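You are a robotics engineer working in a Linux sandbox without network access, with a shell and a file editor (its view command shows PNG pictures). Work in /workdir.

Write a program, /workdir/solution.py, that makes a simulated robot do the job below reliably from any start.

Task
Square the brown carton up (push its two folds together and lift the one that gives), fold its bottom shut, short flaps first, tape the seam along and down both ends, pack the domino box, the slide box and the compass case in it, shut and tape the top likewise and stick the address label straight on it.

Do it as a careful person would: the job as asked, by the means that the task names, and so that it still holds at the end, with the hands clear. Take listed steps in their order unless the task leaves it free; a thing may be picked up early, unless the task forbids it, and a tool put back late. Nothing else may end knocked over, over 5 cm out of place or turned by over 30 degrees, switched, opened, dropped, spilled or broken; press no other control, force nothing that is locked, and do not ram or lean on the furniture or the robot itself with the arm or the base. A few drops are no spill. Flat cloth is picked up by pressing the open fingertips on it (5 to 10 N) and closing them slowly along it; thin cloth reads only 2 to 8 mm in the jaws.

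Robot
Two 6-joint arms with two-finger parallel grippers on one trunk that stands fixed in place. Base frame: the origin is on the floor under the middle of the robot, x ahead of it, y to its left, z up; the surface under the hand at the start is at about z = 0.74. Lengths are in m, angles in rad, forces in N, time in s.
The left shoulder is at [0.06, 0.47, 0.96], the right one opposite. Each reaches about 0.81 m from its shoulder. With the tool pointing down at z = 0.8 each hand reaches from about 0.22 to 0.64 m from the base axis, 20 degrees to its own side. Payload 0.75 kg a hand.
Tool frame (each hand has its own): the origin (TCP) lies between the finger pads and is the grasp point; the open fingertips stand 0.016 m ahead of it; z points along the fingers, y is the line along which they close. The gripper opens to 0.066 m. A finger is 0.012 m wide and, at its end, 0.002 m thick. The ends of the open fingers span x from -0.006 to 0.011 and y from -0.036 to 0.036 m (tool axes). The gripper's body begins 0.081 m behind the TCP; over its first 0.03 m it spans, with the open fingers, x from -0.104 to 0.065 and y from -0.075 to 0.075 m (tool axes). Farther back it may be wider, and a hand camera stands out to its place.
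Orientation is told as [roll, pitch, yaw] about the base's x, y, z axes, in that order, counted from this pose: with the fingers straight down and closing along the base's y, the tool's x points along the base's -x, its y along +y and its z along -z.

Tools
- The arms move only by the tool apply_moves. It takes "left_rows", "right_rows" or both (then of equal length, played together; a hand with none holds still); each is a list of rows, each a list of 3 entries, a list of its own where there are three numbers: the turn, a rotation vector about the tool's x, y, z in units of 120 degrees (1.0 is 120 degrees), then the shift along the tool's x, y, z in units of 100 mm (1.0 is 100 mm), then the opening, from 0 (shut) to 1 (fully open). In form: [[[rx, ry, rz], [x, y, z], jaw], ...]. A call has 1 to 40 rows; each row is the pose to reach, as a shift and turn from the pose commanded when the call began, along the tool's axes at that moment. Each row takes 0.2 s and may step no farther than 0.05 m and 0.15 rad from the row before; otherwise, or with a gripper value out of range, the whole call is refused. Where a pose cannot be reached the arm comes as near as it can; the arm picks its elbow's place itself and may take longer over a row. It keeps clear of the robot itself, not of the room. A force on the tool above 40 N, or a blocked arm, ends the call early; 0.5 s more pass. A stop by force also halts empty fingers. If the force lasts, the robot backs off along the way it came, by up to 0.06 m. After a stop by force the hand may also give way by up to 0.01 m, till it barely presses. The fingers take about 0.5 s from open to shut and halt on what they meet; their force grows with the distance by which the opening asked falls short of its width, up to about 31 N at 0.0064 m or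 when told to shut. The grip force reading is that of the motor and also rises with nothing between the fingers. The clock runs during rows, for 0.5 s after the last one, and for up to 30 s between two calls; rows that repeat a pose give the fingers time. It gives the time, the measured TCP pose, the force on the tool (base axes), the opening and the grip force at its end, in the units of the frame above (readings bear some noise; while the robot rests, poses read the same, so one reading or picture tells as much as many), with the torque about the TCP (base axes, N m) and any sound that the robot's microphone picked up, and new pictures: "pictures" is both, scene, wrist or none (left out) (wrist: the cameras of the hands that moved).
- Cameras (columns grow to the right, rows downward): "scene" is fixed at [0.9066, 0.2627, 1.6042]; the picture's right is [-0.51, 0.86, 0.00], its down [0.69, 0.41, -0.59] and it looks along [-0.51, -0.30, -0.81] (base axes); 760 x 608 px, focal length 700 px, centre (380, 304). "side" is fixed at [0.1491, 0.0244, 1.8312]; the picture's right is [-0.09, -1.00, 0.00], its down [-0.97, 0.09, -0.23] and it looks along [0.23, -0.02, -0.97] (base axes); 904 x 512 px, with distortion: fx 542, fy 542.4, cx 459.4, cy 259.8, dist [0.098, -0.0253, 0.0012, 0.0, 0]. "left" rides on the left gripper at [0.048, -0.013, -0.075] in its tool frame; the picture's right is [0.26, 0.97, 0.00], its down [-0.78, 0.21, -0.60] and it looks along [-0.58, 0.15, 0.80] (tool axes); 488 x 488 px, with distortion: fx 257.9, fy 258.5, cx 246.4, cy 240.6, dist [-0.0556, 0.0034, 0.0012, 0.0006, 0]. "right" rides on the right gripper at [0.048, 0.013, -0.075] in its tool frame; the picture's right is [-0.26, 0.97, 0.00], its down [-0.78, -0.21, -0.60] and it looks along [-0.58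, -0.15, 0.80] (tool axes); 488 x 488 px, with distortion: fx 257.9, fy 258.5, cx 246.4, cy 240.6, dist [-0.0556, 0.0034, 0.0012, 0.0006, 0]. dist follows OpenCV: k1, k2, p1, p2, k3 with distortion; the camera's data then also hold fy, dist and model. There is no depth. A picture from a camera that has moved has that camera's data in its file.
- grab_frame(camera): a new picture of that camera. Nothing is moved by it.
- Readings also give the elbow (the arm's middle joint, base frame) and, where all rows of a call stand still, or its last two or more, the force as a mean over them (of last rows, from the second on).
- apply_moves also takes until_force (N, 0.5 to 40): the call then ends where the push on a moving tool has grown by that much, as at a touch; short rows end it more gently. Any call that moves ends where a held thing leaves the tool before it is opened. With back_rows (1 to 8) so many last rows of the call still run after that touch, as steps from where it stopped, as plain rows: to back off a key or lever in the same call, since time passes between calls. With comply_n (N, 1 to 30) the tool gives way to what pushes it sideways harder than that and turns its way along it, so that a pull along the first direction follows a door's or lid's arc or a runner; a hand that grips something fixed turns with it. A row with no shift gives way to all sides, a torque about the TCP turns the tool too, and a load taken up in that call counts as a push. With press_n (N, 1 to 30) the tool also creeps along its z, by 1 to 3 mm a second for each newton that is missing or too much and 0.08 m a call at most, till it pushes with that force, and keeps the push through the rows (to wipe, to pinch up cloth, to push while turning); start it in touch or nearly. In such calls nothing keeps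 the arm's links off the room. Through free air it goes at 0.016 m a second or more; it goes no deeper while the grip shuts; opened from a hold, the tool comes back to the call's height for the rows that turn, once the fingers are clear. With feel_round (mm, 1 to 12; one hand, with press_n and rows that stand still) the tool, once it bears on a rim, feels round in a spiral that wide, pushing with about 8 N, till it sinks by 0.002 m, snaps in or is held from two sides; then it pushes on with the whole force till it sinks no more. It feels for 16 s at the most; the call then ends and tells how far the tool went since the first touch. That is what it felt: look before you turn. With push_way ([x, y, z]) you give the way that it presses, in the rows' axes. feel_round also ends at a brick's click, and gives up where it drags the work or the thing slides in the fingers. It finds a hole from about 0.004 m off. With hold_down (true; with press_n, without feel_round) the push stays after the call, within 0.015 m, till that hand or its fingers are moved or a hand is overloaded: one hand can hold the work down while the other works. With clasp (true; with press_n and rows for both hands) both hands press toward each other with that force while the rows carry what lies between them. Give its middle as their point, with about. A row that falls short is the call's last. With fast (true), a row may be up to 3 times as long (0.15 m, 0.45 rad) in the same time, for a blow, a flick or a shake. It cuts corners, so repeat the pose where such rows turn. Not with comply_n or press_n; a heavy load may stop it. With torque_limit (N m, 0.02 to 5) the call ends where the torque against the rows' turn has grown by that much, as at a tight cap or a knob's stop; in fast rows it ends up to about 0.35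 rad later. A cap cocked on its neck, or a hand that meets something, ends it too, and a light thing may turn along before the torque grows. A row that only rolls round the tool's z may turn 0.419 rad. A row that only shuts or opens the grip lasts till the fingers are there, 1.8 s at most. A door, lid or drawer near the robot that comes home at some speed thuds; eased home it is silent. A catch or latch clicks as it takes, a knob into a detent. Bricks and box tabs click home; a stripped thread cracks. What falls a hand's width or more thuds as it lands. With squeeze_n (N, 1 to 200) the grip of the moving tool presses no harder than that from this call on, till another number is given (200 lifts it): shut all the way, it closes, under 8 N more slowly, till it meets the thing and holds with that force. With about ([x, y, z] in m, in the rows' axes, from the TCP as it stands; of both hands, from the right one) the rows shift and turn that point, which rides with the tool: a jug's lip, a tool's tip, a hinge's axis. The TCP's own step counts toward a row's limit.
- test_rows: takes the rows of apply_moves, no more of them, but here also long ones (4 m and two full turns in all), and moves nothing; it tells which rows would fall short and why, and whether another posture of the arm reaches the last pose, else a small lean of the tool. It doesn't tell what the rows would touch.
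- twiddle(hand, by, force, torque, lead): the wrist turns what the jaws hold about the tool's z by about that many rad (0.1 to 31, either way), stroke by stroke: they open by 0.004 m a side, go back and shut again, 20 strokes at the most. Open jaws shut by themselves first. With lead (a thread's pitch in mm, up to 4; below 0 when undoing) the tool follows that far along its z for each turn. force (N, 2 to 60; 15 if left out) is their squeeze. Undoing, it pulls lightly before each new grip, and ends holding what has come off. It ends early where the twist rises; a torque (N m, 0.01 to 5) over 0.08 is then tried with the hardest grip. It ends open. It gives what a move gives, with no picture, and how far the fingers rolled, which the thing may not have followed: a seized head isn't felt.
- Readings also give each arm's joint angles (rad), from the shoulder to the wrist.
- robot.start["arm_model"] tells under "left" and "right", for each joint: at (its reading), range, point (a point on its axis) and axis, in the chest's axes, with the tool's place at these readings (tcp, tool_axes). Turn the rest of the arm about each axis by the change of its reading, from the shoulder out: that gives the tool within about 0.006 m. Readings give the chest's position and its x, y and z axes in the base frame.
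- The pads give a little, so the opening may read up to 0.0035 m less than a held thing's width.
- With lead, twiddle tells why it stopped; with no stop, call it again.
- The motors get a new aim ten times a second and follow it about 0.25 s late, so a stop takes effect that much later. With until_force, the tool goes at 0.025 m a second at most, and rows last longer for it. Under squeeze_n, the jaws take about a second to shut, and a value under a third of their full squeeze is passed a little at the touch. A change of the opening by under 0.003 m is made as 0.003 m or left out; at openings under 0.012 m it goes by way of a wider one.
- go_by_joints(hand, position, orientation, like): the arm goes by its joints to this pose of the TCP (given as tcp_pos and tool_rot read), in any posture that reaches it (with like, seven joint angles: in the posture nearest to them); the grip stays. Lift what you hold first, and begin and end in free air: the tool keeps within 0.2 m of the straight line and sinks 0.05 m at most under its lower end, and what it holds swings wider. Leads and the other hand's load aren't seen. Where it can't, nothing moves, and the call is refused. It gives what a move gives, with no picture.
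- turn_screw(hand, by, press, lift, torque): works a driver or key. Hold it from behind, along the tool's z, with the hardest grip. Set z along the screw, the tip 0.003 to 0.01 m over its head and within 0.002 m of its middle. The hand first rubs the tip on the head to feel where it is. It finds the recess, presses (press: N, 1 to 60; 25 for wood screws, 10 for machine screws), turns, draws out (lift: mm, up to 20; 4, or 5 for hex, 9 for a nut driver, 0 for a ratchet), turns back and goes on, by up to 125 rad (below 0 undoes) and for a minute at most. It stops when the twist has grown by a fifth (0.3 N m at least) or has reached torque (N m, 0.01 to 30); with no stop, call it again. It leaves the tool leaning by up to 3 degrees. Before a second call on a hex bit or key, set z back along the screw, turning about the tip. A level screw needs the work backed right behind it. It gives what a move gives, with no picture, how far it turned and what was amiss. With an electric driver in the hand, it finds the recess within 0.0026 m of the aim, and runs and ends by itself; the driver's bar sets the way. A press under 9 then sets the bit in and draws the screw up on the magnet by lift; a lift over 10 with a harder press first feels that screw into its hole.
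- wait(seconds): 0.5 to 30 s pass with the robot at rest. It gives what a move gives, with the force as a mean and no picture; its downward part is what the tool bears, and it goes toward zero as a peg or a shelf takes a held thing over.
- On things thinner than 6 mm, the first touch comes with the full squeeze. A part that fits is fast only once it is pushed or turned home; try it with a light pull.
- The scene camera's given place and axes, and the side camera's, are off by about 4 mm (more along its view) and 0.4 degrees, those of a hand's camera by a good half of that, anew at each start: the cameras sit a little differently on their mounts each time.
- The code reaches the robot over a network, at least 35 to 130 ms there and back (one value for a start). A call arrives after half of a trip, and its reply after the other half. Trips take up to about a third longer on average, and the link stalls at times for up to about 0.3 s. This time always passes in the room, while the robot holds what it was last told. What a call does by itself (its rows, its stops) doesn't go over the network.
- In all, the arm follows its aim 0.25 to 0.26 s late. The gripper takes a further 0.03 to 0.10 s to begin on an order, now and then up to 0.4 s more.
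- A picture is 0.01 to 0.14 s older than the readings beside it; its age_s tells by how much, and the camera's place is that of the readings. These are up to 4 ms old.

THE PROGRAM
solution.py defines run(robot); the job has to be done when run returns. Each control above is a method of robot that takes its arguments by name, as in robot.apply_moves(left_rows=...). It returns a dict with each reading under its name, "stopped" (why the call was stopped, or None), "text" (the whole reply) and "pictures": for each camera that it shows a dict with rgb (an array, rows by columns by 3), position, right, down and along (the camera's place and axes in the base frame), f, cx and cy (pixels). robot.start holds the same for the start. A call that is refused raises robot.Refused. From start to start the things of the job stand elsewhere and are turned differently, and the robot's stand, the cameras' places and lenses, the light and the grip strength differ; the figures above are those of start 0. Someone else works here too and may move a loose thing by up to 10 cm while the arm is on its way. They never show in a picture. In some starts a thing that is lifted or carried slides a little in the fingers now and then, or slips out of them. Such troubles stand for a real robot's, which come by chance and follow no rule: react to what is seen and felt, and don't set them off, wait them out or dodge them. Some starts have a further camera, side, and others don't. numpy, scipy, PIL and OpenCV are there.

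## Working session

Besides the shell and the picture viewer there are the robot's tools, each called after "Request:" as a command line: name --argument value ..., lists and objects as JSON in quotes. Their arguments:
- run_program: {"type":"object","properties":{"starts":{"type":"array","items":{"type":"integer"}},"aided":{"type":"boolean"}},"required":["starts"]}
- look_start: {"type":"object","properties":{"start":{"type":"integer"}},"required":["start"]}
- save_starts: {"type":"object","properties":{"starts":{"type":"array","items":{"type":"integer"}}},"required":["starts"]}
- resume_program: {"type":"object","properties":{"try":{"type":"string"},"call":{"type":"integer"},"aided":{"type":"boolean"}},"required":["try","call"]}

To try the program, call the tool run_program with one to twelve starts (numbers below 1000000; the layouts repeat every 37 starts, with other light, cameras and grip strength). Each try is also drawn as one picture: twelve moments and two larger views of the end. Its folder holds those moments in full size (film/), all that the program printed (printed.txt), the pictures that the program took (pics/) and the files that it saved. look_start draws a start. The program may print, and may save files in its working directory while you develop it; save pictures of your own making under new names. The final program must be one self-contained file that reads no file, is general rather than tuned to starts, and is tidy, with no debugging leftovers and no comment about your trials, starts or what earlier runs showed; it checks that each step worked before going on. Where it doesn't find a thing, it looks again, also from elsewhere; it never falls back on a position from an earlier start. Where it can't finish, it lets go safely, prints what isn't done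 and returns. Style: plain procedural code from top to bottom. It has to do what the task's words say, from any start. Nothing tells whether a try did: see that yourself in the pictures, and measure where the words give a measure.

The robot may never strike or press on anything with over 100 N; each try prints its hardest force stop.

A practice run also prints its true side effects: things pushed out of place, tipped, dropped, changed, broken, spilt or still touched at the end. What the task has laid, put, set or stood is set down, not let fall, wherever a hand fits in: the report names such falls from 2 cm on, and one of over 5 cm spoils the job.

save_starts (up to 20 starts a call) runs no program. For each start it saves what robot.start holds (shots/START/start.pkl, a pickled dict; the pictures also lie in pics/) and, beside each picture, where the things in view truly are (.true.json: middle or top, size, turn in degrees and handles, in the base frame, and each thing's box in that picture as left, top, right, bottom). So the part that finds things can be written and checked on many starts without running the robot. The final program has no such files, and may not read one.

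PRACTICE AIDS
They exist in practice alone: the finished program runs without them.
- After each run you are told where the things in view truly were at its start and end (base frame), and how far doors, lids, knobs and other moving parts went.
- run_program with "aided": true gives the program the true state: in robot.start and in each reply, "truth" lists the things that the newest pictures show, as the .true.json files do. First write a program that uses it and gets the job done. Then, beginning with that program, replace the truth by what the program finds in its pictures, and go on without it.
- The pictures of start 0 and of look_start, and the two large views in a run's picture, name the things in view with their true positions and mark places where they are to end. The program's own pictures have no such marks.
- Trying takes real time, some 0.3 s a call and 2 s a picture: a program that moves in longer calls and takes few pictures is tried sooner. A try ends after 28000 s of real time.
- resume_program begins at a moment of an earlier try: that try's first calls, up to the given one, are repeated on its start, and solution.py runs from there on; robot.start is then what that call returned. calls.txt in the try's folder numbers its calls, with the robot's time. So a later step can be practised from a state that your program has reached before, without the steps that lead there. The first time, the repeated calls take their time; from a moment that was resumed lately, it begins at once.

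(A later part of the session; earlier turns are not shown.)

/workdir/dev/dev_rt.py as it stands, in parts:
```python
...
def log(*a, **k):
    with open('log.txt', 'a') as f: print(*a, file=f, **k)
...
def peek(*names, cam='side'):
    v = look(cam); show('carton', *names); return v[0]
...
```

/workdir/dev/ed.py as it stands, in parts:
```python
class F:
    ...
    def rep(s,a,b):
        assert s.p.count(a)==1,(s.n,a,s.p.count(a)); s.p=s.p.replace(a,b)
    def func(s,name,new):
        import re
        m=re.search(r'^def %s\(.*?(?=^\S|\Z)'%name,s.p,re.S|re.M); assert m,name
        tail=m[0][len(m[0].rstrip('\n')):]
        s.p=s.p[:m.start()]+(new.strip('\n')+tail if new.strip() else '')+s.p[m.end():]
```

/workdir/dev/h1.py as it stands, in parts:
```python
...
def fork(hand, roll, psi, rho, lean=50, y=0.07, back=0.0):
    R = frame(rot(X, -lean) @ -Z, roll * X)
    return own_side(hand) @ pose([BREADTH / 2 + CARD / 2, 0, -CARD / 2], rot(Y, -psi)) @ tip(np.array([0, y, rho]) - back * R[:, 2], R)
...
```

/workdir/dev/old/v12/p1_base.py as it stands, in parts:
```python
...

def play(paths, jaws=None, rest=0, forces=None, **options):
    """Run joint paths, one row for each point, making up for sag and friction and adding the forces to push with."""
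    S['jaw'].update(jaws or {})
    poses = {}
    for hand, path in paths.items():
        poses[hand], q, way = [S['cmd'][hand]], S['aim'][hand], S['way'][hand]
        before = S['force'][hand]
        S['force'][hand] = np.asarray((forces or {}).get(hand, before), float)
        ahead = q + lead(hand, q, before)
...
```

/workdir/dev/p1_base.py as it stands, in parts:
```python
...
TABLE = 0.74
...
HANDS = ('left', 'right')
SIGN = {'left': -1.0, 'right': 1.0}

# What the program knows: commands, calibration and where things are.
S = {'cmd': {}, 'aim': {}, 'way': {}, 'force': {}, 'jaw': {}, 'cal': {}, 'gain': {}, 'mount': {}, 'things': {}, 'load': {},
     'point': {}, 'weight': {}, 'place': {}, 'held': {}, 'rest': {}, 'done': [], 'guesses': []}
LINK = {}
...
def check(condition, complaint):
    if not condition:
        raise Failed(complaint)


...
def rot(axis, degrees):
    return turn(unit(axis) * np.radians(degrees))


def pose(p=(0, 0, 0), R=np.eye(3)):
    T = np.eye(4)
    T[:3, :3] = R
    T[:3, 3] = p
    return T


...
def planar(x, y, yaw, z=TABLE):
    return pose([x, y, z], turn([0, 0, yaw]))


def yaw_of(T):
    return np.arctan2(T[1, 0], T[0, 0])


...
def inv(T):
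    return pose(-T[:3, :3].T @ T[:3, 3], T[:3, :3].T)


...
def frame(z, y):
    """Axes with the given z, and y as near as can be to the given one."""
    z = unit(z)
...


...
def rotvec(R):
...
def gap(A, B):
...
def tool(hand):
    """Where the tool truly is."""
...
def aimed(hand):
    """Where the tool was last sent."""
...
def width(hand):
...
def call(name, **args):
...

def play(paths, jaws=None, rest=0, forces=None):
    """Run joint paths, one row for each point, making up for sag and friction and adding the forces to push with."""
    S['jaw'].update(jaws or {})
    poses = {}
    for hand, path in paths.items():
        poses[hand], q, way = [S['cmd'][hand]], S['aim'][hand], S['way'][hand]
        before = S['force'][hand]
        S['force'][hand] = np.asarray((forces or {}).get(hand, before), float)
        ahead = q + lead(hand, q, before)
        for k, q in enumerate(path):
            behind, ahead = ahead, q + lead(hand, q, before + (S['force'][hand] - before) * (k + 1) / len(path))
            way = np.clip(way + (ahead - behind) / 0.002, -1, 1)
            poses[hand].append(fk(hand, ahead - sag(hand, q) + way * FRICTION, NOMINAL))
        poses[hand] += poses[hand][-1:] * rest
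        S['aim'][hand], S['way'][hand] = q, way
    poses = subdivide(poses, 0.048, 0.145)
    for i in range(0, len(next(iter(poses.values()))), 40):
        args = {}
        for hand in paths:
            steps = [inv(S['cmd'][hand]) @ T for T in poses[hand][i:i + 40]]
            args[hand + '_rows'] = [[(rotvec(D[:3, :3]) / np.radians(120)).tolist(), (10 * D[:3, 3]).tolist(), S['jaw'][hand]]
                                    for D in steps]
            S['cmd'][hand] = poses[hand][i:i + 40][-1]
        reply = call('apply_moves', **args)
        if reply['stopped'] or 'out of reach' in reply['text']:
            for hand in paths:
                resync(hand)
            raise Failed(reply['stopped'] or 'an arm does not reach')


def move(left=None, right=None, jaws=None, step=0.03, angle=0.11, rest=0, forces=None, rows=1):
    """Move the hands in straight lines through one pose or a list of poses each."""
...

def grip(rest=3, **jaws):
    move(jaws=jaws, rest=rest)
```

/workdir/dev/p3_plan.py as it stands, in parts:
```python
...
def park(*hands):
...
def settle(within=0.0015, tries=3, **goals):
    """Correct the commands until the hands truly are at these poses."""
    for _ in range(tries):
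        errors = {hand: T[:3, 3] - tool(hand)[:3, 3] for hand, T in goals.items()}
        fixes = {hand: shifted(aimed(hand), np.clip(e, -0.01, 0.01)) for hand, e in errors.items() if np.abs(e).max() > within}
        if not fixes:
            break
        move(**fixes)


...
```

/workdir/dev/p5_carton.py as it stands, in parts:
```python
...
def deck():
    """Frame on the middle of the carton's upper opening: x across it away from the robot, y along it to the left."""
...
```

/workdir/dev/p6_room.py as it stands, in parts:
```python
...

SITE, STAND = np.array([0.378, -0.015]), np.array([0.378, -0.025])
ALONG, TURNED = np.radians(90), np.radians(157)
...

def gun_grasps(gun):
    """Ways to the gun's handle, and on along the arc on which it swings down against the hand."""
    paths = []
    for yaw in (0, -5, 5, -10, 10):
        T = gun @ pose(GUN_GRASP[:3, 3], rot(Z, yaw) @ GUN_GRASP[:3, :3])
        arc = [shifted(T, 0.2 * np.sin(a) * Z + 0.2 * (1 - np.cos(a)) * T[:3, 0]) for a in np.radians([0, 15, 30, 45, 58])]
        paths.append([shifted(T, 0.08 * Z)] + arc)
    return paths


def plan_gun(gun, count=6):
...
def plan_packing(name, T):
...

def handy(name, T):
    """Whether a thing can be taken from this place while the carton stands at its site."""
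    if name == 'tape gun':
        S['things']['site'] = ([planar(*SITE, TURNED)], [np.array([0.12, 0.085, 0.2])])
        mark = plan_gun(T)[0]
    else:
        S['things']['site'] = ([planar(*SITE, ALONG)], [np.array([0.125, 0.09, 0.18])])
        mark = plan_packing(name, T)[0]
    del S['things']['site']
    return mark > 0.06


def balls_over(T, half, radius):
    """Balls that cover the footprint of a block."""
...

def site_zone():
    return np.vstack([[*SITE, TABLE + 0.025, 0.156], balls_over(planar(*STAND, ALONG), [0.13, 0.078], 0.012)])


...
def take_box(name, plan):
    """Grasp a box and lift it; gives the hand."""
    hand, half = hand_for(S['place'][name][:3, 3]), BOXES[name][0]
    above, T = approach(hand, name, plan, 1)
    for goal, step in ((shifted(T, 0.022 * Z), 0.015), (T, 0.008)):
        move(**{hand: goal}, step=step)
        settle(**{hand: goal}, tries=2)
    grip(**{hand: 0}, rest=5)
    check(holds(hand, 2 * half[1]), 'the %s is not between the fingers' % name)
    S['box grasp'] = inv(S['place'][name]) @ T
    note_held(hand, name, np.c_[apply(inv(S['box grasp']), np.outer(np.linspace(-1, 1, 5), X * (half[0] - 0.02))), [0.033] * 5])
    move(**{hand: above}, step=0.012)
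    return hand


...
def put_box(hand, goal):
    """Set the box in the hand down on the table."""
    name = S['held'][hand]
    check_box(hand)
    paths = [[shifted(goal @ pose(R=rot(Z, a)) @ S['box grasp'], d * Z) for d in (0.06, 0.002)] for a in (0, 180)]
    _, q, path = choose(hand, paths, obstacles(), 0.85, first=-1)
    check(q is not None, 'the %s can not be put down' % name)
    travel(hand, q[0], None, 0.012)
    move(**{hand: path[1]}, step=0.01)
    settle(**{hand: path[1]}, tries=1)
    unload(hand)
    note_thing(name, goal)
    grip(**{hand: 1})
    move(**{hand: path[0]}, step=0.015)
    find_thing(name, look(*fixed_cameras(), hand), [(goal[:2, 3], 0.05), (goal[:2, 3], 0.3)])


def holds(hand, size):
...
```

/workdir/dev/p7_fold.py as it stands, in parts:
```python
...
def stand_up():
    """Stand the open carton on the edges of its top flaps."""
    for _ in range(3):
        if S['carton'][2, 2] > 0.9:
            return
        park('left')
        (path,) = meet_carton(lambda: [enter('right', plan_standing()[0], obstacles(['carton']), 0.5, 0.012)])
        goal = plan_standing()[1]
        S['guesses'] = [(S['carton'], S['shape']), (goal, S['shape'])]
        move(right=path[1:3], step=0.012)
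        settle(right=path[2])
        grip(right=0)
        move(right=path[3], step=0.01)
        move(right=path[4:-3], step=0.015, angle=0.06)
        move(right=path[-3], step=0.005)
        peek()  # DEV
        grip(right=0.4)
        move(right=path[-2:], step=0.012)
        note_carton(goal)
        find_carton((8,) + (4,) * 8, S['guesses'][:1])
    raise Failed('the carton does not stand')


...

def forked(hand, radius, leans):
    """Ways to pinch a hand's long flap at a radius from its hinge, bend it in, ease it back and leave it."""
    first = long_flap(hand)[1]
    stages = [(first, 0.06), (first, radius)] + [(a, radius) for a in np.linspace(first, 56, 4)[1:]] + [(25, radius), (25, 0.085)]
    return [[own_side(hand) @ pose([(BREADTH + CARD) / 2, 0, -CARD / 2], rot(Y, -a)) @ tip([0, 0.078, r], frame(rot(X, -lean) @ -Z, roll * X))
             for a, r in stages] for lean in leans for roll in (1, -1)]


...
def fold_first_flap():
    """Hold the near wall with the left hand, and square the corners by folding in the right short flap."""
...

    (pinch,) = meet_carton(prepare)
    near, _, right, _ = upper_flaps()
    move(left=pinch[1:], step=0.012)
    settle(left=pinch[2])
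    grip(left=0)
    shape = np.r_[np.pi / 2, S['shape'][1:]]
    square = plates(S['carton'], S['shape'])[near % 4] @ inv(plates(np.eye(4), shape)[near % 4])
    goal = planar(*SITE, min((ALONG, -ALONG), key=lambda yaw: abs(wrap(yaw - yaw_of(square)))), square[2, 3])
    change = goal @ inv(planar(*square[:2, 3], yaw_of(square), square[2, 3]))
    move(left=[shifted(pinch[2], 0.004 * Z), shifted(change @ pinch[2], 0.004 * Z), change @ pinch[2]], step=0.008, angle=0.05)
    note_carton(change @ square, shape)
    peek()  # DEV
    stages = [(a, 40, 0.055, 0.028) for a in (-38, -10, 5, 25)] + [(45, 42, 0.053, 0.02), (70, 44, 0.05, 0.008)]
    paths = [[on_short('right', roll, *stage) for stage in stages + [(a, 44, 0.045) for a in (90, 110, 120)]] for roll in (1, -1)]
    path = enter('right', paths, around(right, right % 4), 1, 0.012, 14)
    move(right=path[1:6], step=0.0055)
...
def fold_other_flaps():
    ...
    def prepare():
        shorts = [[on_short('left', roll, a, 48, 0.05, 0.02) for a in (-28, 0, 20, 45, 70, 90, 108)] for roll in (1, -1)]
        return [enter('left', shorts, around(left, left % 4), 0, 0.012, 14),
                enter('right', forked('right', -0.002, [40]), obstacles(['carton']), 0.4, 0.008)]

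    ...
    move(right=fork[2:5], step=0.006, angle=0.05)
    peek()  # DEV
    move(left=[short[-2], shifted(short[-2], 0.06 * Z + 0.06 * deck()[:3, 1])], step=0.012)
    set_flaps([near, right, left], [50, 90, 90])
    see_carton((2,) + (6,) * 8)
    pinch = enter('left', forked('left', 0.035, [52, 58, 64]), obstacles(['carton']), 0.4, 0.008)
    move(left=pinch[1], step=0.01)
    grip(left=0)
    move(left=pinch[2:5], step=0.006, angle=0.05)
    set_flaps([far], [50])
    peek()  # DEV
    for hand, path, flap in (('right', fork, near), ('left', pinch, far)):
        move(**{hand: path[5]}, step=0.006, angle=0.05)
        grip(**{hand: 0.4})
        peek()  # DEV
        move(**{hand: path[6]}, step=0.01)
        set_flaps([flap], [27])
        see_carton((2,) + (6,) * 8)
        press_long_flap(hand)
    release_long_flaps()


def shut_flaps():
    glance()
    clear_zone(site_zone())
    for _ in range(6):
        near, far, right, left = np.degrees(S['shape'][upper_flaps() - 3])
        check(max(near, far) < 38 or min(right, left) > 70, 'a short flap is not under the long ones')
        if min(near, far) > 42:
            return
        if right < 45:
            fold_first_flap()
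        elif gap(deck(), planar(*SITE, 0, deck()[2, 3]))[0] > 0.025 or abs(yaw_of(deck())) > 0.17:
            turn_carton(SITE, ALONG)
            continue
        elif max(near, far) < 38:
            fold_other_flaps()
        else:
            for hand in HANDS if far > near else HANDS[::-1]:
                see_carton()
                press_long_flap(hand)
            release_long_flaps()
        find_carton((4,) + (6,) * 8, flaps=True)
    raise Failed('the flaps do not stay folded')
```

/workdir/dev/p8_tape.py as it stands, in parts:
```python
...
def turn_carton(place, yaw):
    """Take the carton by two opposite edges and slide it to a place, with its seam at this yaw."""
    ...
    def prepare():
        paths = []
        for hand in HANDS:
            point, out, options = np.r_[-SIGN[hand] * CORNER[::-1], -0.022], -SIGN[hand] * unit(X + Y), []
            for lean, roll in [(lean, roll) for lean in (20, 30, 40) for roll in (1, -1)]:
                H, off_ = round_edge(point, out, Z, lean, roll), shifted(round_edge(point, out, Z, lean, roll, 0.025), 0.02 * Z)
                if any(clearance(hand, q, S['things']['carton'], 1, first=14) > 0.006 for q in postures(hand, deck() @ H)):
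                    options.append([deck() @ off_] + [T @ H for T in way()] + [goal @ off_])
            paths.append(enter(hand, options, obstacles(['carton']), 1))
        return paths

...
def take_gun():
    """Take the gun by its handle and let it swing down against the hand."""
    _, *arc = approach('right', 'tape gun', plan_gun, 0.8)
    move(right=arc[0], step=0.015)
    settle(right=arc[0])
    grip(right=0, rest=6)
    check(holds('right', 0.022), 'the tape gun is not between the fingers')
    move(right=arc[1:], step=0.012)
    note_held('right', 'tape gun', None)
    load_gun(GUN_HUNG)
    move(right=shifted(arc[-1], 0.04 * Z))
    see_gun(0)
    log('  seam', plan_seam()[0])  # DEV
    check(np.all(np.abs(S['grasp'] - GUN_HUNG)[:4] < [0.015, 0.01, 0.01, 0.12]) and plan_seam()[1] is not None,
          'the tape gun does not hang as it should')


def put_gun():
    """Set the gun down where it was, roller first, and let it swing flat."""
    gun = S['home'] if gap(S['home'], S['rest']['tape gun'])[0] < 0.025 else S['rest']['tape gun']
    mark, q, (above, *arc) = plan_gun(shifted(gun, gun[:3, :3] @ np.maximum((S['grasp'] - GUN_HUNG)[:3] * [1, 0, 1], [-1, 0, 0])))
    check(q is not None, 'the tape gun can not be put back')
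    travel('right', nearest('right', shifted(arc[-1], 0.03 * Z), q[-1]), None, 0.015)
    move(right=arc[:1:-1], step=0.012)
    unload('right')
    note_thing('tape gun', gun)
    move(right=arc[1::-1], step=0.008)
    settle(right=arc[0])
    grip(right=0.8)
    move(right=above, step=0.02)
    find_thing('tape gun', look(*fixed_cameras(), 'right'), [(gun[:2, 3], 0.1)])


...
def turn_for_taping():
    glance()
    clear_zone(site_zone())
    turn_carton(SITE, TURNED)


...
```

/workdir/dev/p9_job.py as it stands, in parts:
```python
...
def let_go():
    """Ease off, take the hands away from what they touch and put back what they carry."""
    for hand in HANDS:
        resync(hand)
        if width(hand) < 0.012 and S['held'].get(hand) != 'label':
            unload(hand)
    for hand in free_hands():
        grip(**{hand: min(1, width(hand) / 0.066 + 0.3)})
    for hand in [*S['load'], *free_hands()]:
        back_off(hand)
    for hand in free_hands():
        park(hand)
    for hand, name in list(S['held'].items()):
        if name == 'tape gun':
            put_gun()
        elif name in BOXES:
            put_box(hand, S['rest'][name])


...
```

```bash
cd /workdir/dev; cat p4_start.py p5_carton.py; grep -n "def arm_balls" -A32 p2_see.py; cat dry.py
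```

```text
# ----------------------------------------------------------- getting ready

def begin(robot):
    LINK.update(robot=robot, last=robot.start)
    for name, picture in robot.start['pictures'].items():
        if name not in LINK.get('without', ()):  # DEV
            S['cal'][name] = np.zeros(18 if name in HANDS else 6)
    for hand in HANDS:
        S['mount'][hand] = view(hand, robot.start['pictures'][hand])['told']
        S['jaw'][hand] = 1.0
        resync(hand)
    S['things']['board'] = ([pose([0.74, 0, 0.84], rot(Y, 30))], [np.array([0.07, 0.4, 0.2])])
    S['things']['unknown'] = ([pose([0.5, 0, TABLE])], [np.array([0.3, 0.7, 0.08])])


def survey_postures(hand, target, count):
    """Postures that show the target to the hand's camera and differ as much as can be."""
    rng, blocks, other, found = np.random.default_rng(1), obstacles(), other_arm(hand), []
    for _ in range(20000):
        eye = target + rng.uniform([-0.2, -0.22, 0.17], [0.12, 0.22, 0.36])
        T = camera_on(hand, eye, target + rng.uniform(-0.05, 0.05, 3) * [1, 1, 0], rng.normal(size=3))
        found += [q for q in postures(hand, T) if margin(q) > 0.2 and q[4] > 0.35 and abs(q[3]) < 1.7
                  and clearance(hand, q, blocks, 1, other) > 0.025]
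        if len(found) >= 150:
            break
    check(len(found) > count, 'the %s camera can not be brought to the carton' % hand)
    spaced = np.array(found) / np.std(found, 0)
    chosen = [0]
    while len(chosen) < count:
        chosen.append(cdist(spaced, spaced[chosen]).min(1).argmax())
    return sorted((found[k] for k in chosen), key=lambda q: q[5] + q[3])


def sight_flat_carton():
    """The fixed cameras' pictures of the flat carton, its place, and points on its face."""
    fixed = look(*fixed_cameras())
    *place, match = find_flat_carton(fixed)
    if match < 0.3:
        watch(np.array([0.42, 0, TABLE]), distance=0.42)
        *place, match = find_flat_carton(fixed + look(*HANDS))
        park()
    log('flat', np.array(place), match)  # DEV
    check(match > 0.15, 'the flat carton is not to be seen')
    face = apply(planar(*place), lattice((-0.14, 0.14), (-0.08, 0.08), 0.008))
    for v in fixed:
        balance([v], face, CARD_COLOUR)
    return fixed, np.array(place), face


def learn_arms():
    """Find the flat carton and calibrate both arms and all cameras on it."""
    park()
    fixed, place, _ = sight_flat_carton()
    groups, places, todo = [fixed], [place], list(HANDS)
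    while todo:
        own = []
        for q in survey_postures(todo[0], np.r_[places[-1][:2], TABLE], 11):
            travel(todo[0], q)
            own += look(todo[0])
        park(todo[0])
        fixed, place, face = sight_flat_carton()
        if np.all(np.abs(place - places[-1]) < [0.009, 0.009, 0.04]):
            balance(own, face, CARD_COLOUR)
            groups[-1] += own
            todo.pop(0)
        else:
            check(len(groups) < 4, 'the carton does not stay in place')
            groups.append(fixed)
            places.append(place)
    places, spread, counts = calibrate(groups, places, [40, 30, 20, 10, 5, 3, 3])
    log(places, ' '.join('%d/%d' % tuple(c) for c in counts), *[np.r_[np.degrees(S['cal'][h][:6]), S['cal'][h][6:9] * 1000].round(1) for h in HANDS], sep='\n')  # DEV
    check(counts[:, 0].sum() > 0.5 * counts[:, 1].sum(), 'the cameras do not agree about the carton')
    note_carton(lying(*places[-1], FLAT[0]), FLAT)
    note_offset(places[-1])  # DEV


def map_table(views):
    """Outline of the part of the table that is seen, as the planes of its sides."""
    cell, middle = 0.01, np.array([0.45, 0.0])
    seen = sum(level_map(v, colour_votes(v, is_table), middle, 0.7, TABLE, cell) for v in views) > 0.5
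    seen[:, :int((0.2 - middle[0] + 0.7) / cell)] = False
    cells = np.argwhere(cv2.morphologyEx(seen.astype(np.uint8), cv2.MORPH_OPEN, np.ones((4, 4))))[:, ::-1] * cell - 0.7 + middle
    feet = np.vstack([block_corners(*S['things'][name]).reshape(-1, 3)[:, :2] for name in KINDS])
    within = np.all((cells > feet.min(0) - 0.15) & (cells < feet.max(0) + 0.15), 1)
    S['table'] = ConvexHull(np.vstack([cells[within], feet])).equations


def find_things():
    views = look(*fixed_cameras(), *HANDS)
    for name in KINDS:
        side = -1 if name in ('tape gun', 'compass case') else 1
        find_thing(name, views, [(np.array([0.42, s * 0.3]), 0.28) for s in (side, -side)])
    del S['things']['unknown']
    S['home'] = S['place']['tape gun']
    map_table(views)
    keep('things', pack_views(views))  # DEV


def find_thing(name, views, regions):
    """Look for a thing in these regions (middle, reach); failing that, again from elsewhere."""
    for attempt in range(3):
        for middle, reach in regions:
            T = fit_thing(name, views, middle, reach)
            if T is not None:
                if name in BOXES and name in S['place'] and T[:3, 0] @ S['place'][name][:3, 0] < 0:
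                    T = T @ pose(R=rot(Z, 180))
                note_thing(name, T)
                return T
        check(attempt < 2, 'the %s is not to be seen' % name)
        middle = regions[0][0]
        hand = hand_for(middle)
        park(hand) if attempt else watch(np.r_[middle, TABLE], [hand], 0.3)
        views, regions = look(*fixed_cameras(), hand), [(middle, reach + 0.08) for middle, reach in regions]


def hand_for(point):
    return HANDS[int(point[1] < 0)]


def glance():
    """Note things that have been moved."""
    views = look(*fixed_cameras())
    for name, T in list(S['place'].items()):
        seen = fit_thing(name, views, T[:2, 3], 0.13)
        if seen is not None and gap(seen, T)[0] > 0.012:
            note_thing(name, seen)
            note_moved(name, T)


def note_moved(name, before):
    """Where someone else has put the gun is where it belongs from then on."""
    if name == 'tape gun' and gap(before, S['place'][name])[0] > 0.02:
        S['home'] = S['place'][name]


def approach(hand, name, plan, jaw):
    """Go to the start of a planned path to a thing and look at it; plan anew where it has been moved."""
    for _ in range(4):
        before = S['place'][name]
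        mark, q, path = plan(before)
        check(mark > 0, 'the %s hand has no room to take the %s' % (hand, name))
        travel(hand, q[0], jaw, 0.012)
        views = look(*fixed_cameras(), hand)
        now = find_thing(name, views, [(before[:2, 3], 0.13)])
        note_moved(name, before)
        distance, angle = gap(before, now)
        if distance < 0.012 and angle < 0.12:
            close = sharpen(name, views[-1:], now, 0.005 * (name == 'label'))
            note_thing(name, now if close is None else close)
            return [S['place'][name] @ inv(before) @ T for T in path]
    raise Failed('the %s does not stay in place' % name)


# ------------------------------------------------------ finding the carton

def note_carton(T, shape=None):
    S['carton'] = T
    if shape is not None:
        S['shape'] = np.array(shape, float)
    S['things']['carton'] = (plates(T, S['shape']), PLATES)


def on_table(T, lift=0.0, shape=None):
    lowest = block_corners(plates(T, S['shape'] if shape is None else shape), PLATES)[..., 2].min()
    return shifted(T, (TABLE + lift - lowest) * Z)


def fit_carton(views, T, shape, doubt, reach=0.0):
    """Fit the carton's pose, and its shape within the doubt (degrees) about each angle; with a reach, search for it first."""
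    lower, upper = (slice(5, 9), slice(1, 5))[::1 if T[2, 2] > 0 else -1]
    doubt = np.array(doubt, float)
    if abs(T[2, 2]) > 0.9:
        doubt[lower] = 0.5 * (shape[lower] < 1)
        doubt[upper][1::2] *= shape[upper][::2].max() < 1.4
    if reach:
        solids = block_corners(plates(T, shape), PLATES) - np.r_[T[:2, 3], TABLE]
        layers = [(v, colour_votes(v, is_card), solids) for v in views if v['name'] not in HANDS]
        x, y, yaw, _ = search(layers, T[:2, 3], reach, np.radians(np.arange(-44, 45, 4)), 0.005)
        T = pose([x, y, T[2, 3]], turn(yaw * Z) @ T[:3, :3])

    def placed(x):
        return pose(T[:3, 3] + x[:3], turn(x[3:6]) @ T[:3, :3])

    sigma = np.r_[0.01, 0.01, 0.0015, 0.008, 0.008, 0.06, np.radians(doubt)]
    x, spread, counts = refine(views, lambda x: plates(placed(x), x[6:]), carton_outline, np.r_[np.zeros(6), shape], sigma,
                               [16, 12, 8, 5, 3, 3])
    report_carton(views, placed(x), x[6:], spread, counts)  # DEV
    return counts[:, 0].sum() / (counts[:, 1].sum() + 20), placed(x), x[6:]


def flap_support(v, votes, poses, flap):
    """How well a picture bears a flap out: by its edges, and by card where it is and nothing else would be."""
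    T, eye = poses[flap], v['T'][:3, 3]
    body, *edges, colour = carton_outline(poses, v, 4)
    own = (body == flap) & (np.abs(edges[0][:, 1] + np.sign(7.5 - flap) * FLAP / 2) > 0.015)
    local, outward, along = (a[own] @ T[:3, :3].T for a in edges)
    pixels, _, found, shown = find_edges(v, local + T[:3, 3], outward, along, colour, 4)
    miss = np.linalg.norm(pixels - project(v, local + T[:3, 3]), axis=1)
    face = apply(T, lattice((-1, 1), (-1, 1), 0, 10) * (PLATES[flap] - 0.005))
    others, pixels = hits(eye, face, np.delete(poses, flap, 0), np.delete(PLATES, flap, 0)).min(1), project(v, face)
    card = sample(votes, pixels) * inside(v, pixels) * (others > 1)
    area = np.where(np.isinf(others), card, np.minimum(card, 0)).sum() * abs(unit(eye - T[:3, 3]) @ T[:3, 2])
    return np.sum(found * np.exp(-(miss / 3) ** 2)) - 0.3 * shown.sum() + area


def read_flaps(views):
    """Try all angles for each upper flap, and note those that the pictures bear out best."""
    votes = [colour_votes(v, is_card) for v in views]
    for flap in upper_flaps():
        angles, scores = np.r_[np.degrees(S['shape'][flap - 3]), -20:100:4], []
        for angle in angles:
            poses = plates(S['carton'], np.where(np.arange(9) == flap - 3, np.radians(angle), S['shape']))
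            scores.append(sum(flap_support(v, seen, poses, flap) for v, seen in zip(views, votes)))
        log('   flap', flap, *['%d:%.0f' % (angles[k], scores[k]) for k in [0, *np.argsort(scores)[:-4:-1]]])  # DEV
        if max(scores) > scores[0] + 6:
            set_flaps([flap], [angles[np.argmax(scores)]])


def free_hands():
    return [hand for hand in HANDS if hand not in S['load']]


def see_carton(doubt=(2,) + (4,) * 8, guesses=(), flaps=False):
    """Look at the carton from where the hands are and note how it is. Gives the share of its edges that were found."""
    views = look(*fixed_cameras(), *free_hands())
    best = fit_carton(views, S['carton'], S['shape'], doubt)
    for T, shape in [(S['carton'], S['shape']), *guesses]:
        if best[0] < (0.7 if guesses else 0.55):
            best = max(best, fit_carton(views, T, shape, doubt, 0.13), key=lambda fit: fit[0])
    keep('fit', pack_views(views))  # DEV
    if flaps and best[0] > 0.25:
        note_carton(*best[1:])
        read_flaps(views)
        best = fit_carton(views, S['carton'], S['shape'], doubt)
    if best[0] > 0.35:
        note_carton(*best[1:])
    return best[0]


def find_carton(doubt=(6,) + (6,) * 8, guesses=(), flaps=False):
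    """Stand back and look at the carton from both sides."""
    for distance in (0.36, 0.45):
        watch(S['carton'][:3, 3], free_hands(), distance)
        if see_carton(doubt, guesses, flaps) > 0.35:
            return
    raise Failed('the carton is not as it should be')


def meet_carton(prepare, doubt=(2,) + (4,) * 8):
    """Let the hands go to the carton and look at it; begin anew where it has been moved. Gives the hands' paths."""
    for _ in range(4):
        before = S['carton']
        paths = prepare()
        if see_carton(doubt) < 0.3:
            find_carton()
            continue
        distance, angle = gap(before, S['carton'])
        if distance < 0.012 and angle < 0.08:
            change = S['carton'] @ inv(before)
            change = planar(*(S['carton'] - planar(0, 0, yaw_of(change)) @ before)[:2, 3], yaw_of(change), 0)
            return [[change @ T for T in path] for path in paths]
    raise Failed('the carton does not stay in place')


def deck():
    """Frame on the middle of the carton's upper opening: x across it away from the robot, y along it to the left."""
    T = S['carton']
    return pose(T[:3, 3] + (HEIGHT / 2 + CARD / 2) * Z, frame(Z, T[:3, 0] * np.sign(T[:3, 0] @ [-0.5, 1, 0])))


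def upper_flaps():
    """Plate numbers of the upper flaps: near, far, right and left."""
    normals = plates(S['carton'], S['shape'])[:4, :3, 2] @ deck()[:3, :2]
    return (4 if S['carton'][2, 2] > 0 else 8) + np.c_[normals.argmin(0), normals.argmax(0)].ravel()


def set_flaps(flaps, angles):
    shape = S['shape'].copy()
    shape[np.array(flaps) - 3] = np.radians(angles)
    note_carton(S['carton'], shape)


def around(*touched):
    """The obstacles without these plates of the carton."""
    poses, halves = obstacles(['carton'])
    return tuple(np.concatenate([a, np.delete(b, touched, 0)]) for a, b in zip((poses, halves), S['things']['carton']))
107:def arm_balls(hand, q, opening):
108-    """An arm and its hand as balls: centres and radii. The fingers' balls come first."""
109-    F = chain(hand, q)
110-    parts = [[x, side * (opening / 2 + y), z, r] for side in (-1, 1) for x, y, z, r in (
111-        (0.002, 0.002, 0.011, 0.006), (0.002, 0.005, 0, 0.010), (0.002, 0.008, -0.014, 0.014),
112-        (0.002, 0.012, -0.031, 0.019), (-0.012, 0.016, -0.052, 0.017), (0.014, 0.016, -0.052, 0.017),
113-        (0, 0.016, -0.07, 0.02))]
114-    parts += [[x, y, -0.089, 0.018] for x in (-0.017, 0.017) for y in (-0.062, -0.035, 0, 0.035, 0.062)]
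115-    parts += [[0.054, 0.013 * SIGN[hand], -0.081, 0.013], [-0.084, 0, -0.117, 0.029], [-0.045, 0, -0.12, 0.018],
116-              [0, 0, -0.12, 0.032], [0, 0, -0.155, 0.036], [0, 0, -0.195, 0.04]]
117-    parts = np.array(parts)
118-    fore = apply(F[2], [[0, 0, z] for z in np.arange(0, 0.28, 0.034)])
119-    upper = apply(F[1], [[0, 0, z] for z in np.arange(0, 0.31, 0.05)])
120-    return np.vstack([apply(F[5], parts[:, :3]), fore, upper]), np.r_[parts[:, 3], [0.038] * 9, [0.045] * 7]
121-
122-
123-def behind_arms(v, points, slack=0.004):
124-    """Which points the arms hide from a camera."""
125-    eye = v['T'][:3, 3]
126-    d = points - eye
127-    far = np.linalg.norm(d, axis=1)
128-    hidden = np.zeros(len(points), bool)
129-    for hand in HANDS:
130-        centres, radii = arm_balls(hand, v['q'][hand], v['width'][hand])
131-        if hand == v['name']:
132-            centres, radii = centres[:14], radii[:14] - slack
133-        along = (d / far[:, None]) @ (centres - eye).T
134-        off = np.sum((centres - eye) ** 2, 1) - along ** 2
135-        hidden |= np.any((along > 0) & (along < far[:, None]) & (off < (radii + slack) ** 2), 1)
136-    return hidden
137-
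138-
139-def hits(eye, points, poses, halves):
exec(open('/workdir/dev/sim.py').read())
def layout(s):
    T={}
    for k in starts():
        if k%37==s:
            for n,t in things(k).items(): T.setdefault(n,t)
    return T
def flat_of(T):
    if 'brown carton' in T: c=T['brown carton']; a=np.radians(c['yaw']); p=np.array(c['centre'][:2])
    else:
        c=T['brown carton front top flap']; a=np.arctan2(c['axis'][1],c['axis'][0]); p=np.array(c['pivot'][:2])-0.048*np.array([-np.sin(a),np.cos(a)])
    return np.r_[p+0.075*np.array([np.cos(a),np.sin(a)]),a]
def P_(t): return planar(*t['centre'][:2],np.radians(t['yaw']),t['centre'][2])
def see_carton(*a,**k): return 1
def look(*a): return [None]
def glance(): pass
def peek(*a,**k): pass
def watch_gun(*a): pass
def pack_views(v): return {}
def sharpen(*a): return None
def see_gun(t): return t
def gun_truth(*a): pass
def mark(*a): pass
def listen(): return 'rip snap' if sys._getframe(1).f_locals.get('lean') else 'rip'
def see_label(r): return np.array([-0.034,0,0,0.1])
def holds(*a): return True
def check_box(h): pass
_in=in_carton
def in_carton(n):
    try: _in(n)
    except TypeError: pass
    return True
_of=open_folds
def open_folds(F,first,slide):
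    for a in (2,12,28,45,65,92): move(*at_folds(F,a,slide*np.clip(1.3*(a-28)/64,0,1)))
    return True
def find_thing(name,views,regions):
    T=S['place'].get(name, S['rest'].get(name))
    if name=='tape gun': T=pose([*regions[0][0],T[2,3]],T[:3,:3])
    note_thing(name,T); return T
LINES=[]
def log(*a,**k): LINES.append(' '.join(map(str,a)))
S0=pickle.dumps(S)
exec(os.environ.get("SET",""))
for s in map(int,sys.argv[2:]):
    S.clear(); S.update(pickle.loads(S0)); r=fake_at('009','cal'); S['place']={}; LINK['quiet']=2; LINES.clear(); T=layout(s); t0=time.time()
    for h in HANDS: S['force'].setdefault(h,np.zeros(3))
    S['things']={'board':([pose([0.74, 0, 0.84], rot(Y, 30))], [np.array([0.07, 0.4, 0.2])])}
    T.setdefault('blue tape gun',{'centre':[0.45,T['compass case']['centre'][1]+0.15,0.769],'yaw':10})
    for n in KINDS: note_thing(n,P_(T[TRUE_NAME.get(n,n)]))
    note_carton(lying(*flat_of(T),FLAT[0]),FLAT); S['home']=S['place']['tape gun']
    feet = np.vstack([block_corners(*S['things'][name]).reshape(-1, 3)[:, :2] for name in S['place']]); lo=feet.min(0)-0.01; hi=feet.max(0)+0.06
    S['table']=ConvexHull([[0.25,lo[1]],[0.25,hi[1]],[0.8,hi[1]],[0.8,lo[1]]]).equations
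    try:
        for k in range(2,15): STEPS[k][1](); LINES.append('STEP %d'%k)
        res='ok'
    except Failed as e: res='step %d %s'%(k,traceback.format_exc()[-330:] if sys.argv[1]=='v' else e)
    M={}
    for l in LINES:
        w=l.split()
        if w[:1]==["enter"]: M[w[1][0]+"-"+w[2]]=min(M.get(w[1][0]+"-"+w[2],9),float(w[3]))
        if w[:1]==["seam"]: M["seam"]=min(M.get("seam",9),float(w[1]))
    low=["%s:%.2f"%kv for kv in M.items() if kv[1]<float(os.environ.get("LOW",0.1))]
    print(s,res,'t=%.0f'%r.t,'cpu %.0f'%(time.time()-t0),*low)
    if sys.argv[1]=='v': print(' | '.join(' '.join(l.split()) for l in LINES).replace('enter ',''))
```

```bash
cd /workdir/dev; cat build.py | head -50; cat > /tmp/e1.py <<'EOF'
from ed import F
with F('p1_base.py') as f:
    f.rep('def play(paths, jaws=None, rest=0, forces=None):', 'def play(paths, jaws=None, rest=0, forces=None, **options):')
    f.rep("reply = call('apply_moves', **args)", "reply = call('apply_moves', **args, **options)")
    f.func('grip', '''
def grip(rest=3, **jaws):
    move(jaws=jaws, rest=rest)


def squeeze(hand, force, rest=6):
    """Shut the fingers, with no more than this force."""
    play({hand: [S['aim'][hand]]}, {hand: 0}, rest, squeeze_n=force)


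def release(hand, jaw):
    """Open the fingers, and only then give them their full force back."""
    grip(**{hand: jaw})
    play({hand: [S['aim'][hand]]}, squeeze_n=FULL)
''')
    f.rep("SIGN = {'left': -1.0, 'right': 1.0}\n", "SIGN = {'left': -1.0, 'right': 1.0}\nFULL = 200\n")
with F('p3_plan.py') as f:
    f.rep("        fixes = {hand: shifted", "        check(min(e[2] for e in errors.values()) > -0.01, 'a hand has come down on something')\n        fixes = {hand: shifted")
with F('p6_room.py') as f:
    f.rep("SITE, STAND = np.array([0.378, -0.015]), np.array([0.378, -0.025])", "# Where the carton is worked on: on its flaps' edges with its bottom up, and on its bottom.\nSTAND, SITE = np.array([0.378, -0.02]), np.array([0.364, -0.015])")
    f.func('handy', '''
def handy(name, T):
    """Whether a thing can be taken from this place while the carton stands at its site."""
    carton = S['things']['carton']
    if name == 'tape gun':
        S['things']['carton'] = ([planar(*place, TURNED) for place in (STAND, SITE)], [np.array([0.12, 0.085, 0.2])] * 2)
        mark = plan_gun(T)[0]
    else:
        S['things']['carton'] = ([planar(*SITE, ALONG)], [np.array([0.125, 0.09, 0.18])])
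        mark = plan_packing(name, T)[0]
    S['things']['carton'] = carton
    return mark > 0.06
''')
    f.func('site_zone', '''
def site():
    return SITE if S['carton'][2, 2] < -0.5 else STAND


def off_site():
    return gap(deck(), planar(*site(), 0, deck()[2, 3]))[0] > 0.025 or abs(yaw_of(deck())) > 0.17


def site_zone():
    return np.vstack([[*place, TABLE + 0.025, 0.156] for place in (STAND, SITE)] + [balls_over(planar(*STAND, ALONG), [0.13, 0.078], 0.012)])
''')
    f.rep("    grip(**{hand: 0}, rest=5)\n    check(holds(hand, 2 * half[1])", "    squeeze(hand, SQUEEZE[name])\n    log('  GRIP', name, width(hand), LINK['last'][hand + '_gripper_force'])  # DEV\n    check(holds(hand, 2 * half[1])")
    f.rep("    grip(**{hand: 1})\n    move(**{hand: path[0]}", "    release(hand, 1)\n    move(**{hand: path[0]}")
    f.rep("\n\n\ndef gun_grasps", "\nSQUEEZE = {'domino box': 19, 'slide box': 19, 'compass case': 13, 'tape gun': 16}\n\n\ndef gun_grasps")
with F('p7_fold.py') as f:
    f.rep("goal = planar(*SITE, min((ALONG", "goal = planar(*site(), min((ALONG")
    f.rep("""        if right < 45:
            fold_first_flap()
        elif gap(deck(), planar(*SITE, 0, deck()[2, 3]))[0] > 0.025 or abs(yaw_of(deck())) > 0.17:
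            turn_carton(SITE, ALONG)
""", """        if right < 45 or (off_site() and near < 10):
            fold_first_flap()
        elif off_site():
            turn_carton(site(), ALONG)
""")
    f.rep("""    stages = [(first, 0.06), (first, radius)] + [(a, radius) for a in np.linspace(first, 56, 4)[1:]] + [(25, radius), (25, 0.085)]""",
          """    stages = [(first, 0.06)] + [(a, radius) for a in (first, *np.linspace(min(first, widest), 56, 4), 25)] + [(25, 0.085)]""")
    f.rep("def forked(hand, radius, leans):", "def forked(hand, radius, leans, widest=90):")
    f.rep('"""Ways to pinch a hand\'s long flap at a radius from its hinge, bend it in, ease it back and leave it."""', '"""Ways to pinch a hand\'s long flap at a radius from its hinge, bend it out and in, ease it back and leave it."""')
    f.rep("forked('right', -0.002, [40])", "forked('right', -0.002, [40], -7)")
    f.rep("""    grip(right=0)
    move(left=short[1:], step=0.006)
    move(right=fork[2:5], step=0.006, angle=0.05)
""", """    grip(right=0)
    move(right=fork[2], step=0.006, angle=0.04)
    move(left=short[1:], step=0.006)
    log('  SHORT', *[np.round(1000 * (tool(h) - aimed(h))[:3, 3]) for h in HANDS], width('right')); peek()  # DEV
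    move(right=fork[3:6], step=0.006, angle=0.05)
""")
    f.rep("move(left=pinch[2:5], step=0.006, angle=0.05)", "move(left=pinch[3:6], step=0.006, angle=0.05)")
    f.rep("move(**{hand: path[5]}, step=0.006, angle=0.05)", "move(**{hand: path[6]}, step=0.006, angle=0.05)")
    f.rep("move(**{hand: path[6]}, step=0.01)", "move(**{hand: path[7]}, step=0.01)")
with F('p8_tape.py') as f:
    f.rep("for lean in (20, 30, 40) for roll", "for lean in (20, 30, 40, 55) for roll")
    f.rep("    turn_carton(SITE, TURNED)", "    turn_carton(site(), TURNED)")
    f.rep("""    grip(right=0, rest=6)
    check(holds('right', 0.022), 'the tape gun is not between the fingers')
    move(right=arc[1:], step=0.012)
""", """    squeeze('right', SQUEEZE['tape gun'], 8)
    check(holds('right', 0.022), 'the tape gun is not between the fingers')
    move(right=arc[1:], step=0.012)
    squeeze('right', FULL, 3)
""")
    f.rep("""    move(right=arc[:1:-1], step=0.012)
    unload""", """    move(right=arc[-1], step=0.012)
    squeeze('right', SQUEEZE['tape gun'], 2)
    move(right=arc[-2:1:-1], step=0.012)
    unload""")
    f.rep("""    settle(right=arc[0])
    grip(right=0.8)
""", """    settle(right=arc[0])
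    release('right', 0.8)
""")
with F('p9_job.py') as f:
    f.rep("    grip(**{hand: 1})\n    move(**{hand: above}", "    release(hand, 1)\n    move(**{hand: above}")
    f.rep("            if gap(deck(), planar(*SITE, 0, deck()[2, 3]))[0] > 0.025 or abs(yaw_of(deck())) > 0.17:\n", "            if off_site():\n")
    f.rep("        grip(**{hand: min(1, width(hand) / 0.066 + 0.3)})", "        release(hand, min(1, width(hand) / 0.066 + 0.3))")
EOF
PYTHONPATH=. python3 /tmp/e1.py && grep -n "SITE\|STAND" p*.py | cut -c1-150; cat sim.py | head -60
```

```text
"""build.py LAST [RUN FIRST] [x=EXP.py] [noside]: solution.py from the parts; runs steps FIRST..LAST"""
import sys, glob, base64, pickle, zlib
d='/workdir/dev/'; a=sys.argv[1:]
exp=[x[2:] for x in a if x.startswith('x=')]; without=('side',) if 'noside' in a else (); a=[x for x in a if not x.startswith('x=') and x!='noside']
src=''.join(open(f).read() for f in sorted(glob.glob(d+'p[0-9]*.py')))+open(d+'dev_rt.py').read()+''.join(open(d+x).read() for x in exp)
blob=None; first=0
if len(a)>1:
    run=(glob.glob('/workdir/runs/%s_*'%a[1]) or glob.glob('/workdir/runs/%s'%a[1].replace(':','_start')))[0]; first=int(a[2]) if a[2].isdigit() else 0
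    raw=open(run+'/mark_%s.pkl'%a[2],'rb').read(); blob=base64.b64encode(zlib.compress(raw)).decode()
    print('resume',run.split('/')[-1],'call',pickle.loads(raw)['n'])
src+='\n\ndef run(robot):\n    dev_run(robot, %d, %s, %r, %r)\n'%(first,a[0],blob,without)
compile(src,'s','exec'); open('/workdir/solution.py','w').write(src)
p6_room.py:6:STAND, SITE = np.array([0.378, -0.02]), np.array([0.364, -0.015])
p6_room.py:51:        S['things']['carton'] = ([planar(*place, TURNED) for place in (STAND, SITE)], [np.array([0.12, 0.085, 0.2])] * 2)
p6_room.py:54:        S['things']['carton'] = ([planar(*SITE, ALONG)], [np.array([0.125, 0.09, 0.18])])
p6_room.py:78:    return SITE if S['carton'][2, 2] < -0.5 else STAND
p6_room.py:86:    return np.vstack([[*place, TABLE + 0.025, 0.156] for place in (STAND, SITE)] + [balls_over(planar(*STAND, ALONG), [0.13, 0.078], 0.0
p7_fold.py:45:    goal = min((on_table(planar(*STAND, yaw), 0, square) for yaw in (ALONG, -ALONG)), key=lambda T: gap(T, hanging)[1])
p8_tape.py:52:    goal = planar(*SITE, slant, TABLE + 0.078 + CARD)
p8_tape.py:56:        middle = planar(*(start[:2, 3] + SITE) / 2, 0, 0.98)
p9_job.py:49:                turn_carton(SITE, ALONG)
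p9_job.py:149:        shift = next((d for d in np.arange(0, 0.1, 0.01) if cdist([SITE + [0, d]], zone[:, :2]).min() > 0.165), 0.1)
p9_job.py:151:            turn_carton(SITE + [0, shift], TURNED)
p9_job.py:202:            find_thing(name, look(*fixed_cameras(), *HANDS), [(middle, 0.1), (middle, 0.25), (SITE, 0.3)])
"""dry run: a kinematic stand-in for the robot"""
exec(open('/workdir/dev/off.py').read())
class Fake:
    def __init__(s, start):
        s.start=start; s.t=0; s.q={h:np.delete(start[h+'_joint angles'],2) for h in HANDS}; s.cmd={h:read_pose(h,start) for h in HANDS}; s.jaw={h:1 for h in HANDS}
    def reply(s):
        r={'time_s':s.t,'stopped':None,'text':'','pictures':s.start['pictures']}
        for h in HANDS:
            q=s.q[h]+sag(h,s.q[h]); T=fk(h,q,NOMINAL)
            r.update({h+'_joint angles':np.insert(q,2,0),h+'_tcp_pos':T[:3,3],h+'_tool_rot':Rotation.from_matrix(T[:3,:3]@DOWN).as_euler('xyz'),h+'_width':0.066*s.jaw[h],h+'_wrist_force':np.zeros(3),h+'_mean force':np.zeros(3),h+'_gripper_force':0,h+'_ft_torque':np.zeros(3)})
        return r
    def go_by_joints(s,hand,position,orientation,like):
        T=pose(position,Rotation.from_euler('xyz',orientation).as_matrix()@DOWN); s.cmd[hand]=T; s.q[hand]=nearest(hand,T,np.delete(like,2),NOMINAL); s.t+=0.7; return s.reply()
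    def apply_moves(s,**k):
        for h in HANDS:
            if h+'_rows' in k:
                B=P=s.cmd[h]
                for r,p,j in k[h+'_rows']:
                    T=B@pose(np.array(p)/10,turn(np.array(r)*np.radians(120))); d,a=gap(P,T); P=T
                    assert d<=0.05 and a<=0.15,(d,a)
                    q=nearest(h,T,s.q[h],NOMINAL)
                    if q is None: print('unreachable row',h)
                    else: s.q[h]=q
                    s.jaw[h]=j
                s.cmd[h]=P; n=len(k[h+'_rows'])
        s.t+=0.2*n+0.5; return s.reply()
    def wait(s,seconds): s.t+=seconds; return s.reply()
    def grab_frame(s,camera): return {'pictures':s.start['pictures']}
def fake(st): return Fake(pickle.load(open(f'/workdir/shots/{st}/start.pkl','rb')))
def fake_at(run,name):
    S.update(pickle.load(open(glob.glob(f'/workdir/runs/{run}*/mark_{name}.pkl')[0],'rb')))
    st=pickle.load(open('/workdir/shots/0/start.pkl','rb')); st.update(S['last']); r=Fake(st); r.cmd=dict(S['cmd']); r.jaw=dict(S['jaw']); LINK.update(robot=r,last=st); return r
```

```bash
cd /workdir/dev; cat > xc.py <<'EOF'

def experiment(robot):
    park()
    rng = np.random.default_rng(0); out = []
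    for n in range(90):
        pitch, head, roll = rng.choice([25, 25, 25, 40, 60]), rng.uniform(-45, 20), rng.choice([1, -1])
        z = rng.uniform(0.80, 0.93); side = rng.uniform(-0.1, 0.04)
        R = rot(Z, head) @ frame(rot(Y, pitch) @ X, roll * Z)
        W0 = np.array([0.27, 0.47 + side, z + 0.2 * np.sin(np.radians(pitch))])
        poses = [pose(W0 - d * X + 0.1997 * R[:, 2], R) for d in np.arange(0, 0.195, 0.005)]
        steps = [inv(S['cmd']['left']) @ T for T in poses]
        rows = [[(rotvec(D[:3, :3]) / np.radians(120)).tolist(), (10 * D[:3, 3]).tolist(), 0.0] for D in steps]
        try: r = robot.test_rows(left_rows=rows); text = r['text']
        except Exception as e: text = 'EXC ' + str(e)
        out.append((poses, text, pitch, head, roll, z, side))
    pickle.dump(out, open('probe.pkl', 'wb'))
    for o in out[:4]: log(o[2:], o[1][:500])
EOF
python3 build.py 0 x=xc.py
```

```text
(no output)
```

Request:
run_program --starts '[0]'

```text
start 0: the program ran to its end; ended at 15 s after 94 calls; force stops 0; side effects: none; picture: runs/084_start0/film.png
truly, at the start (base frame, m): brown carton middle [0.463, 0.032, 0.742], turned -105.0 degrees; domino box middle [0.446, 0.289, 0.758], turned -109.0 degrees; brown carton inside top [0.422, 0.043, 0.818], turned -105.0 degrees; slide box middle [0.312, 0.182, 0.758], turned -107.0 degrees; compass case middle [0.447, -0.521, 0.755], turned -160.0 degrees; address label middle [0.557, 0.266, 0.815], turned -120.0 degrees; brown carton back wall middle [0.424, -0.113, 0.751], turned to 178.0 degrees (shut 90.0, open 0.0); brown carton back bottom flap middle [0.341, -0.091, 0.751], turned to 0.0 degrees (shut 90.0, open 0.0); brown carton back top flap middle [0.508,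 -0.135, 0.751], turned to 0.0 degrees (shut 90.0, open 0.0); brown carton left bottom flap middle [0.392, 0.087, 0.748], turned to 0.0 degrees (shut 90.0, open 0.0); brown carton front bottom flap middle [0.379, 0.054, 0.742], turned to 0.0 degrees (shut 90.0, open 0.0); brown carton left wall middle [0.471, 0.066, 0.748], turned to 2.0 degrees (shut 90.0, open 0.0); blue tape gun middle [0.427, -0.365, 0.769], turned 11.0 degrees; label feeder middle [0.588, 0.248, 0.777], turned -120.0 degrees; brown carton front top flap middle [0.546, 0.01, 0.742], turned to 0.0 degrees (shut 90.0, open 0.0); brown carton left top flap middle [0.551, 0.045, 0.748], turned to 0.0 degrees (shut 90.0, open 0.0)
truly, at the end (base frame, m): brown carton middle [0.463, 0.032, 0.742], turned -105.0 degrees; domino box middle [0.446, 0.289, 0.758], turned -109.0 degrees; brown carton inside top [0.422, 0.043, 0.818], turned -105.0 degrees; slide box middle [0.312, 0.182, 0.758], turned -107.0 degrees; compass case middle [0.447, -0.521, 0.755], turned -160.0 degrees; address label middle [0.557, 0.266, 0.815], turned -120.0 degrees; blue tape gun middle [0.427, -0.365, 0.769], turned 11.0 degrees
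truly, parts that move: brown carton back wall turns from 90 (shut) to 0 (open) degrees: 178 at the start, 178 to 178 on the way, 178 at the end; brown carton back bottom flap turns from 90 (shut) to 0 (open) degrees: 0 at the start, 0 to 0 on the way, 0 at the end; brown carton back top flap turns from 90 (shut) to 0 (open) degrees: 0 at the start, 0 to 0 on the way, 0 at the end; brown carton left bottom flap turns from 90 (shut) to 0 (open) degrees: 0 at the start, 0 to 0 on the way, 0 at the end; brown carton front bottom flap turns from 90 (shut) to 0 (open) degrees: 0 at the start, 0 to 0 on the way, 0 at the end; brown carton left wall turns from 90 (shut) to 0 (open) degrees: 2 at the start, 2 to 2 on the way, 2 at the end; brown carton front top flap turns from 90 (shut) to 0 (open) degrees: 0 at the start, 0 to 0 on the way, 0 at the end; brown carton left top flap turns from 90 (shut) to 0 (open) degrees: 0 at the start, 0 to 0 on the way, 0 at the end
```

```bash
cd /workdir/runs/084_start0; cat log.txt | cut -c1-700
```

```text
(np.int64(60), -27.46386360534843, np.int64(-1), 0.8053265581117054, -0.09768613102600593) left hand would fall short: row 1, 2, 3, 4, 5, 6, 7, 8, 9, 10, 11, 12, 13, 14, 15, 16, 17, 18, 19, 20, 21, 22, 23, 24, 25, 26, 27, 28, 29, 30, 31, 32, 33, 34, 35, 36, 37, 38, 39 (row 1: the arm can't take that pose from this posture; short by 0.018 m and 0.052 rad; no clear posture reaches the last pose from here)
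(np.int64(25), 14.329112523051911, np.int64(-1), 0.8788626508497335, 0.002129518537759778) left hand would fall short: row 1, 2, 3, 4, 5, 6, 7, 8, 9, 10, 11, 12, 13, 14, 15, 16, 17, 18, 19, 20, 21, 22, 23, 24, 25, 26, 27, 28, 29, 30, 31, 32, 33, 34, 35, 36, 37, 38, 39 (row 1: the arm can't take that pose from this posture; short by 0.091 m and 0.559 rad; no clear posture reaches the last pose from here)
(np.int64(40), 15.779707546204932, np.int64(-1), 0.9060609620357992, -0.09961660997617927) left hand would fall short: row 1, 2, 3, 4, 5, 6, 7, 8, 9, 10, 11, 12, 13, 14, 15, 16, 17, 18, 19, 20, 21, 22, 23, 24, 25, 26, 27, 28, 29, 30, 31, 32, 33, 34, 35, 36, 37, 38, 39 (row 1: joint 6 at its end (1 is at the shoulder); short by 0.032 m and 0.227 rad; no clear posture reaches the last pose from here; it does with the tool turned by [-0.14, 0.506, 0.0] rad about the base axes)
(np.int64(25), -42.816937605144815, np.int64(-1), 0.8948552080358928, -0.07540821311564175) left hand would fall short: row 26, 27, 28, 29, 30, 31, 32, 33, 34, 35, 36, 37, 38, 39 (row 26: joint 4 at its end (1 is at the shoulder); short by 0.005 m and 0.0 rad; another posture of the arm reaches the last pose)
```

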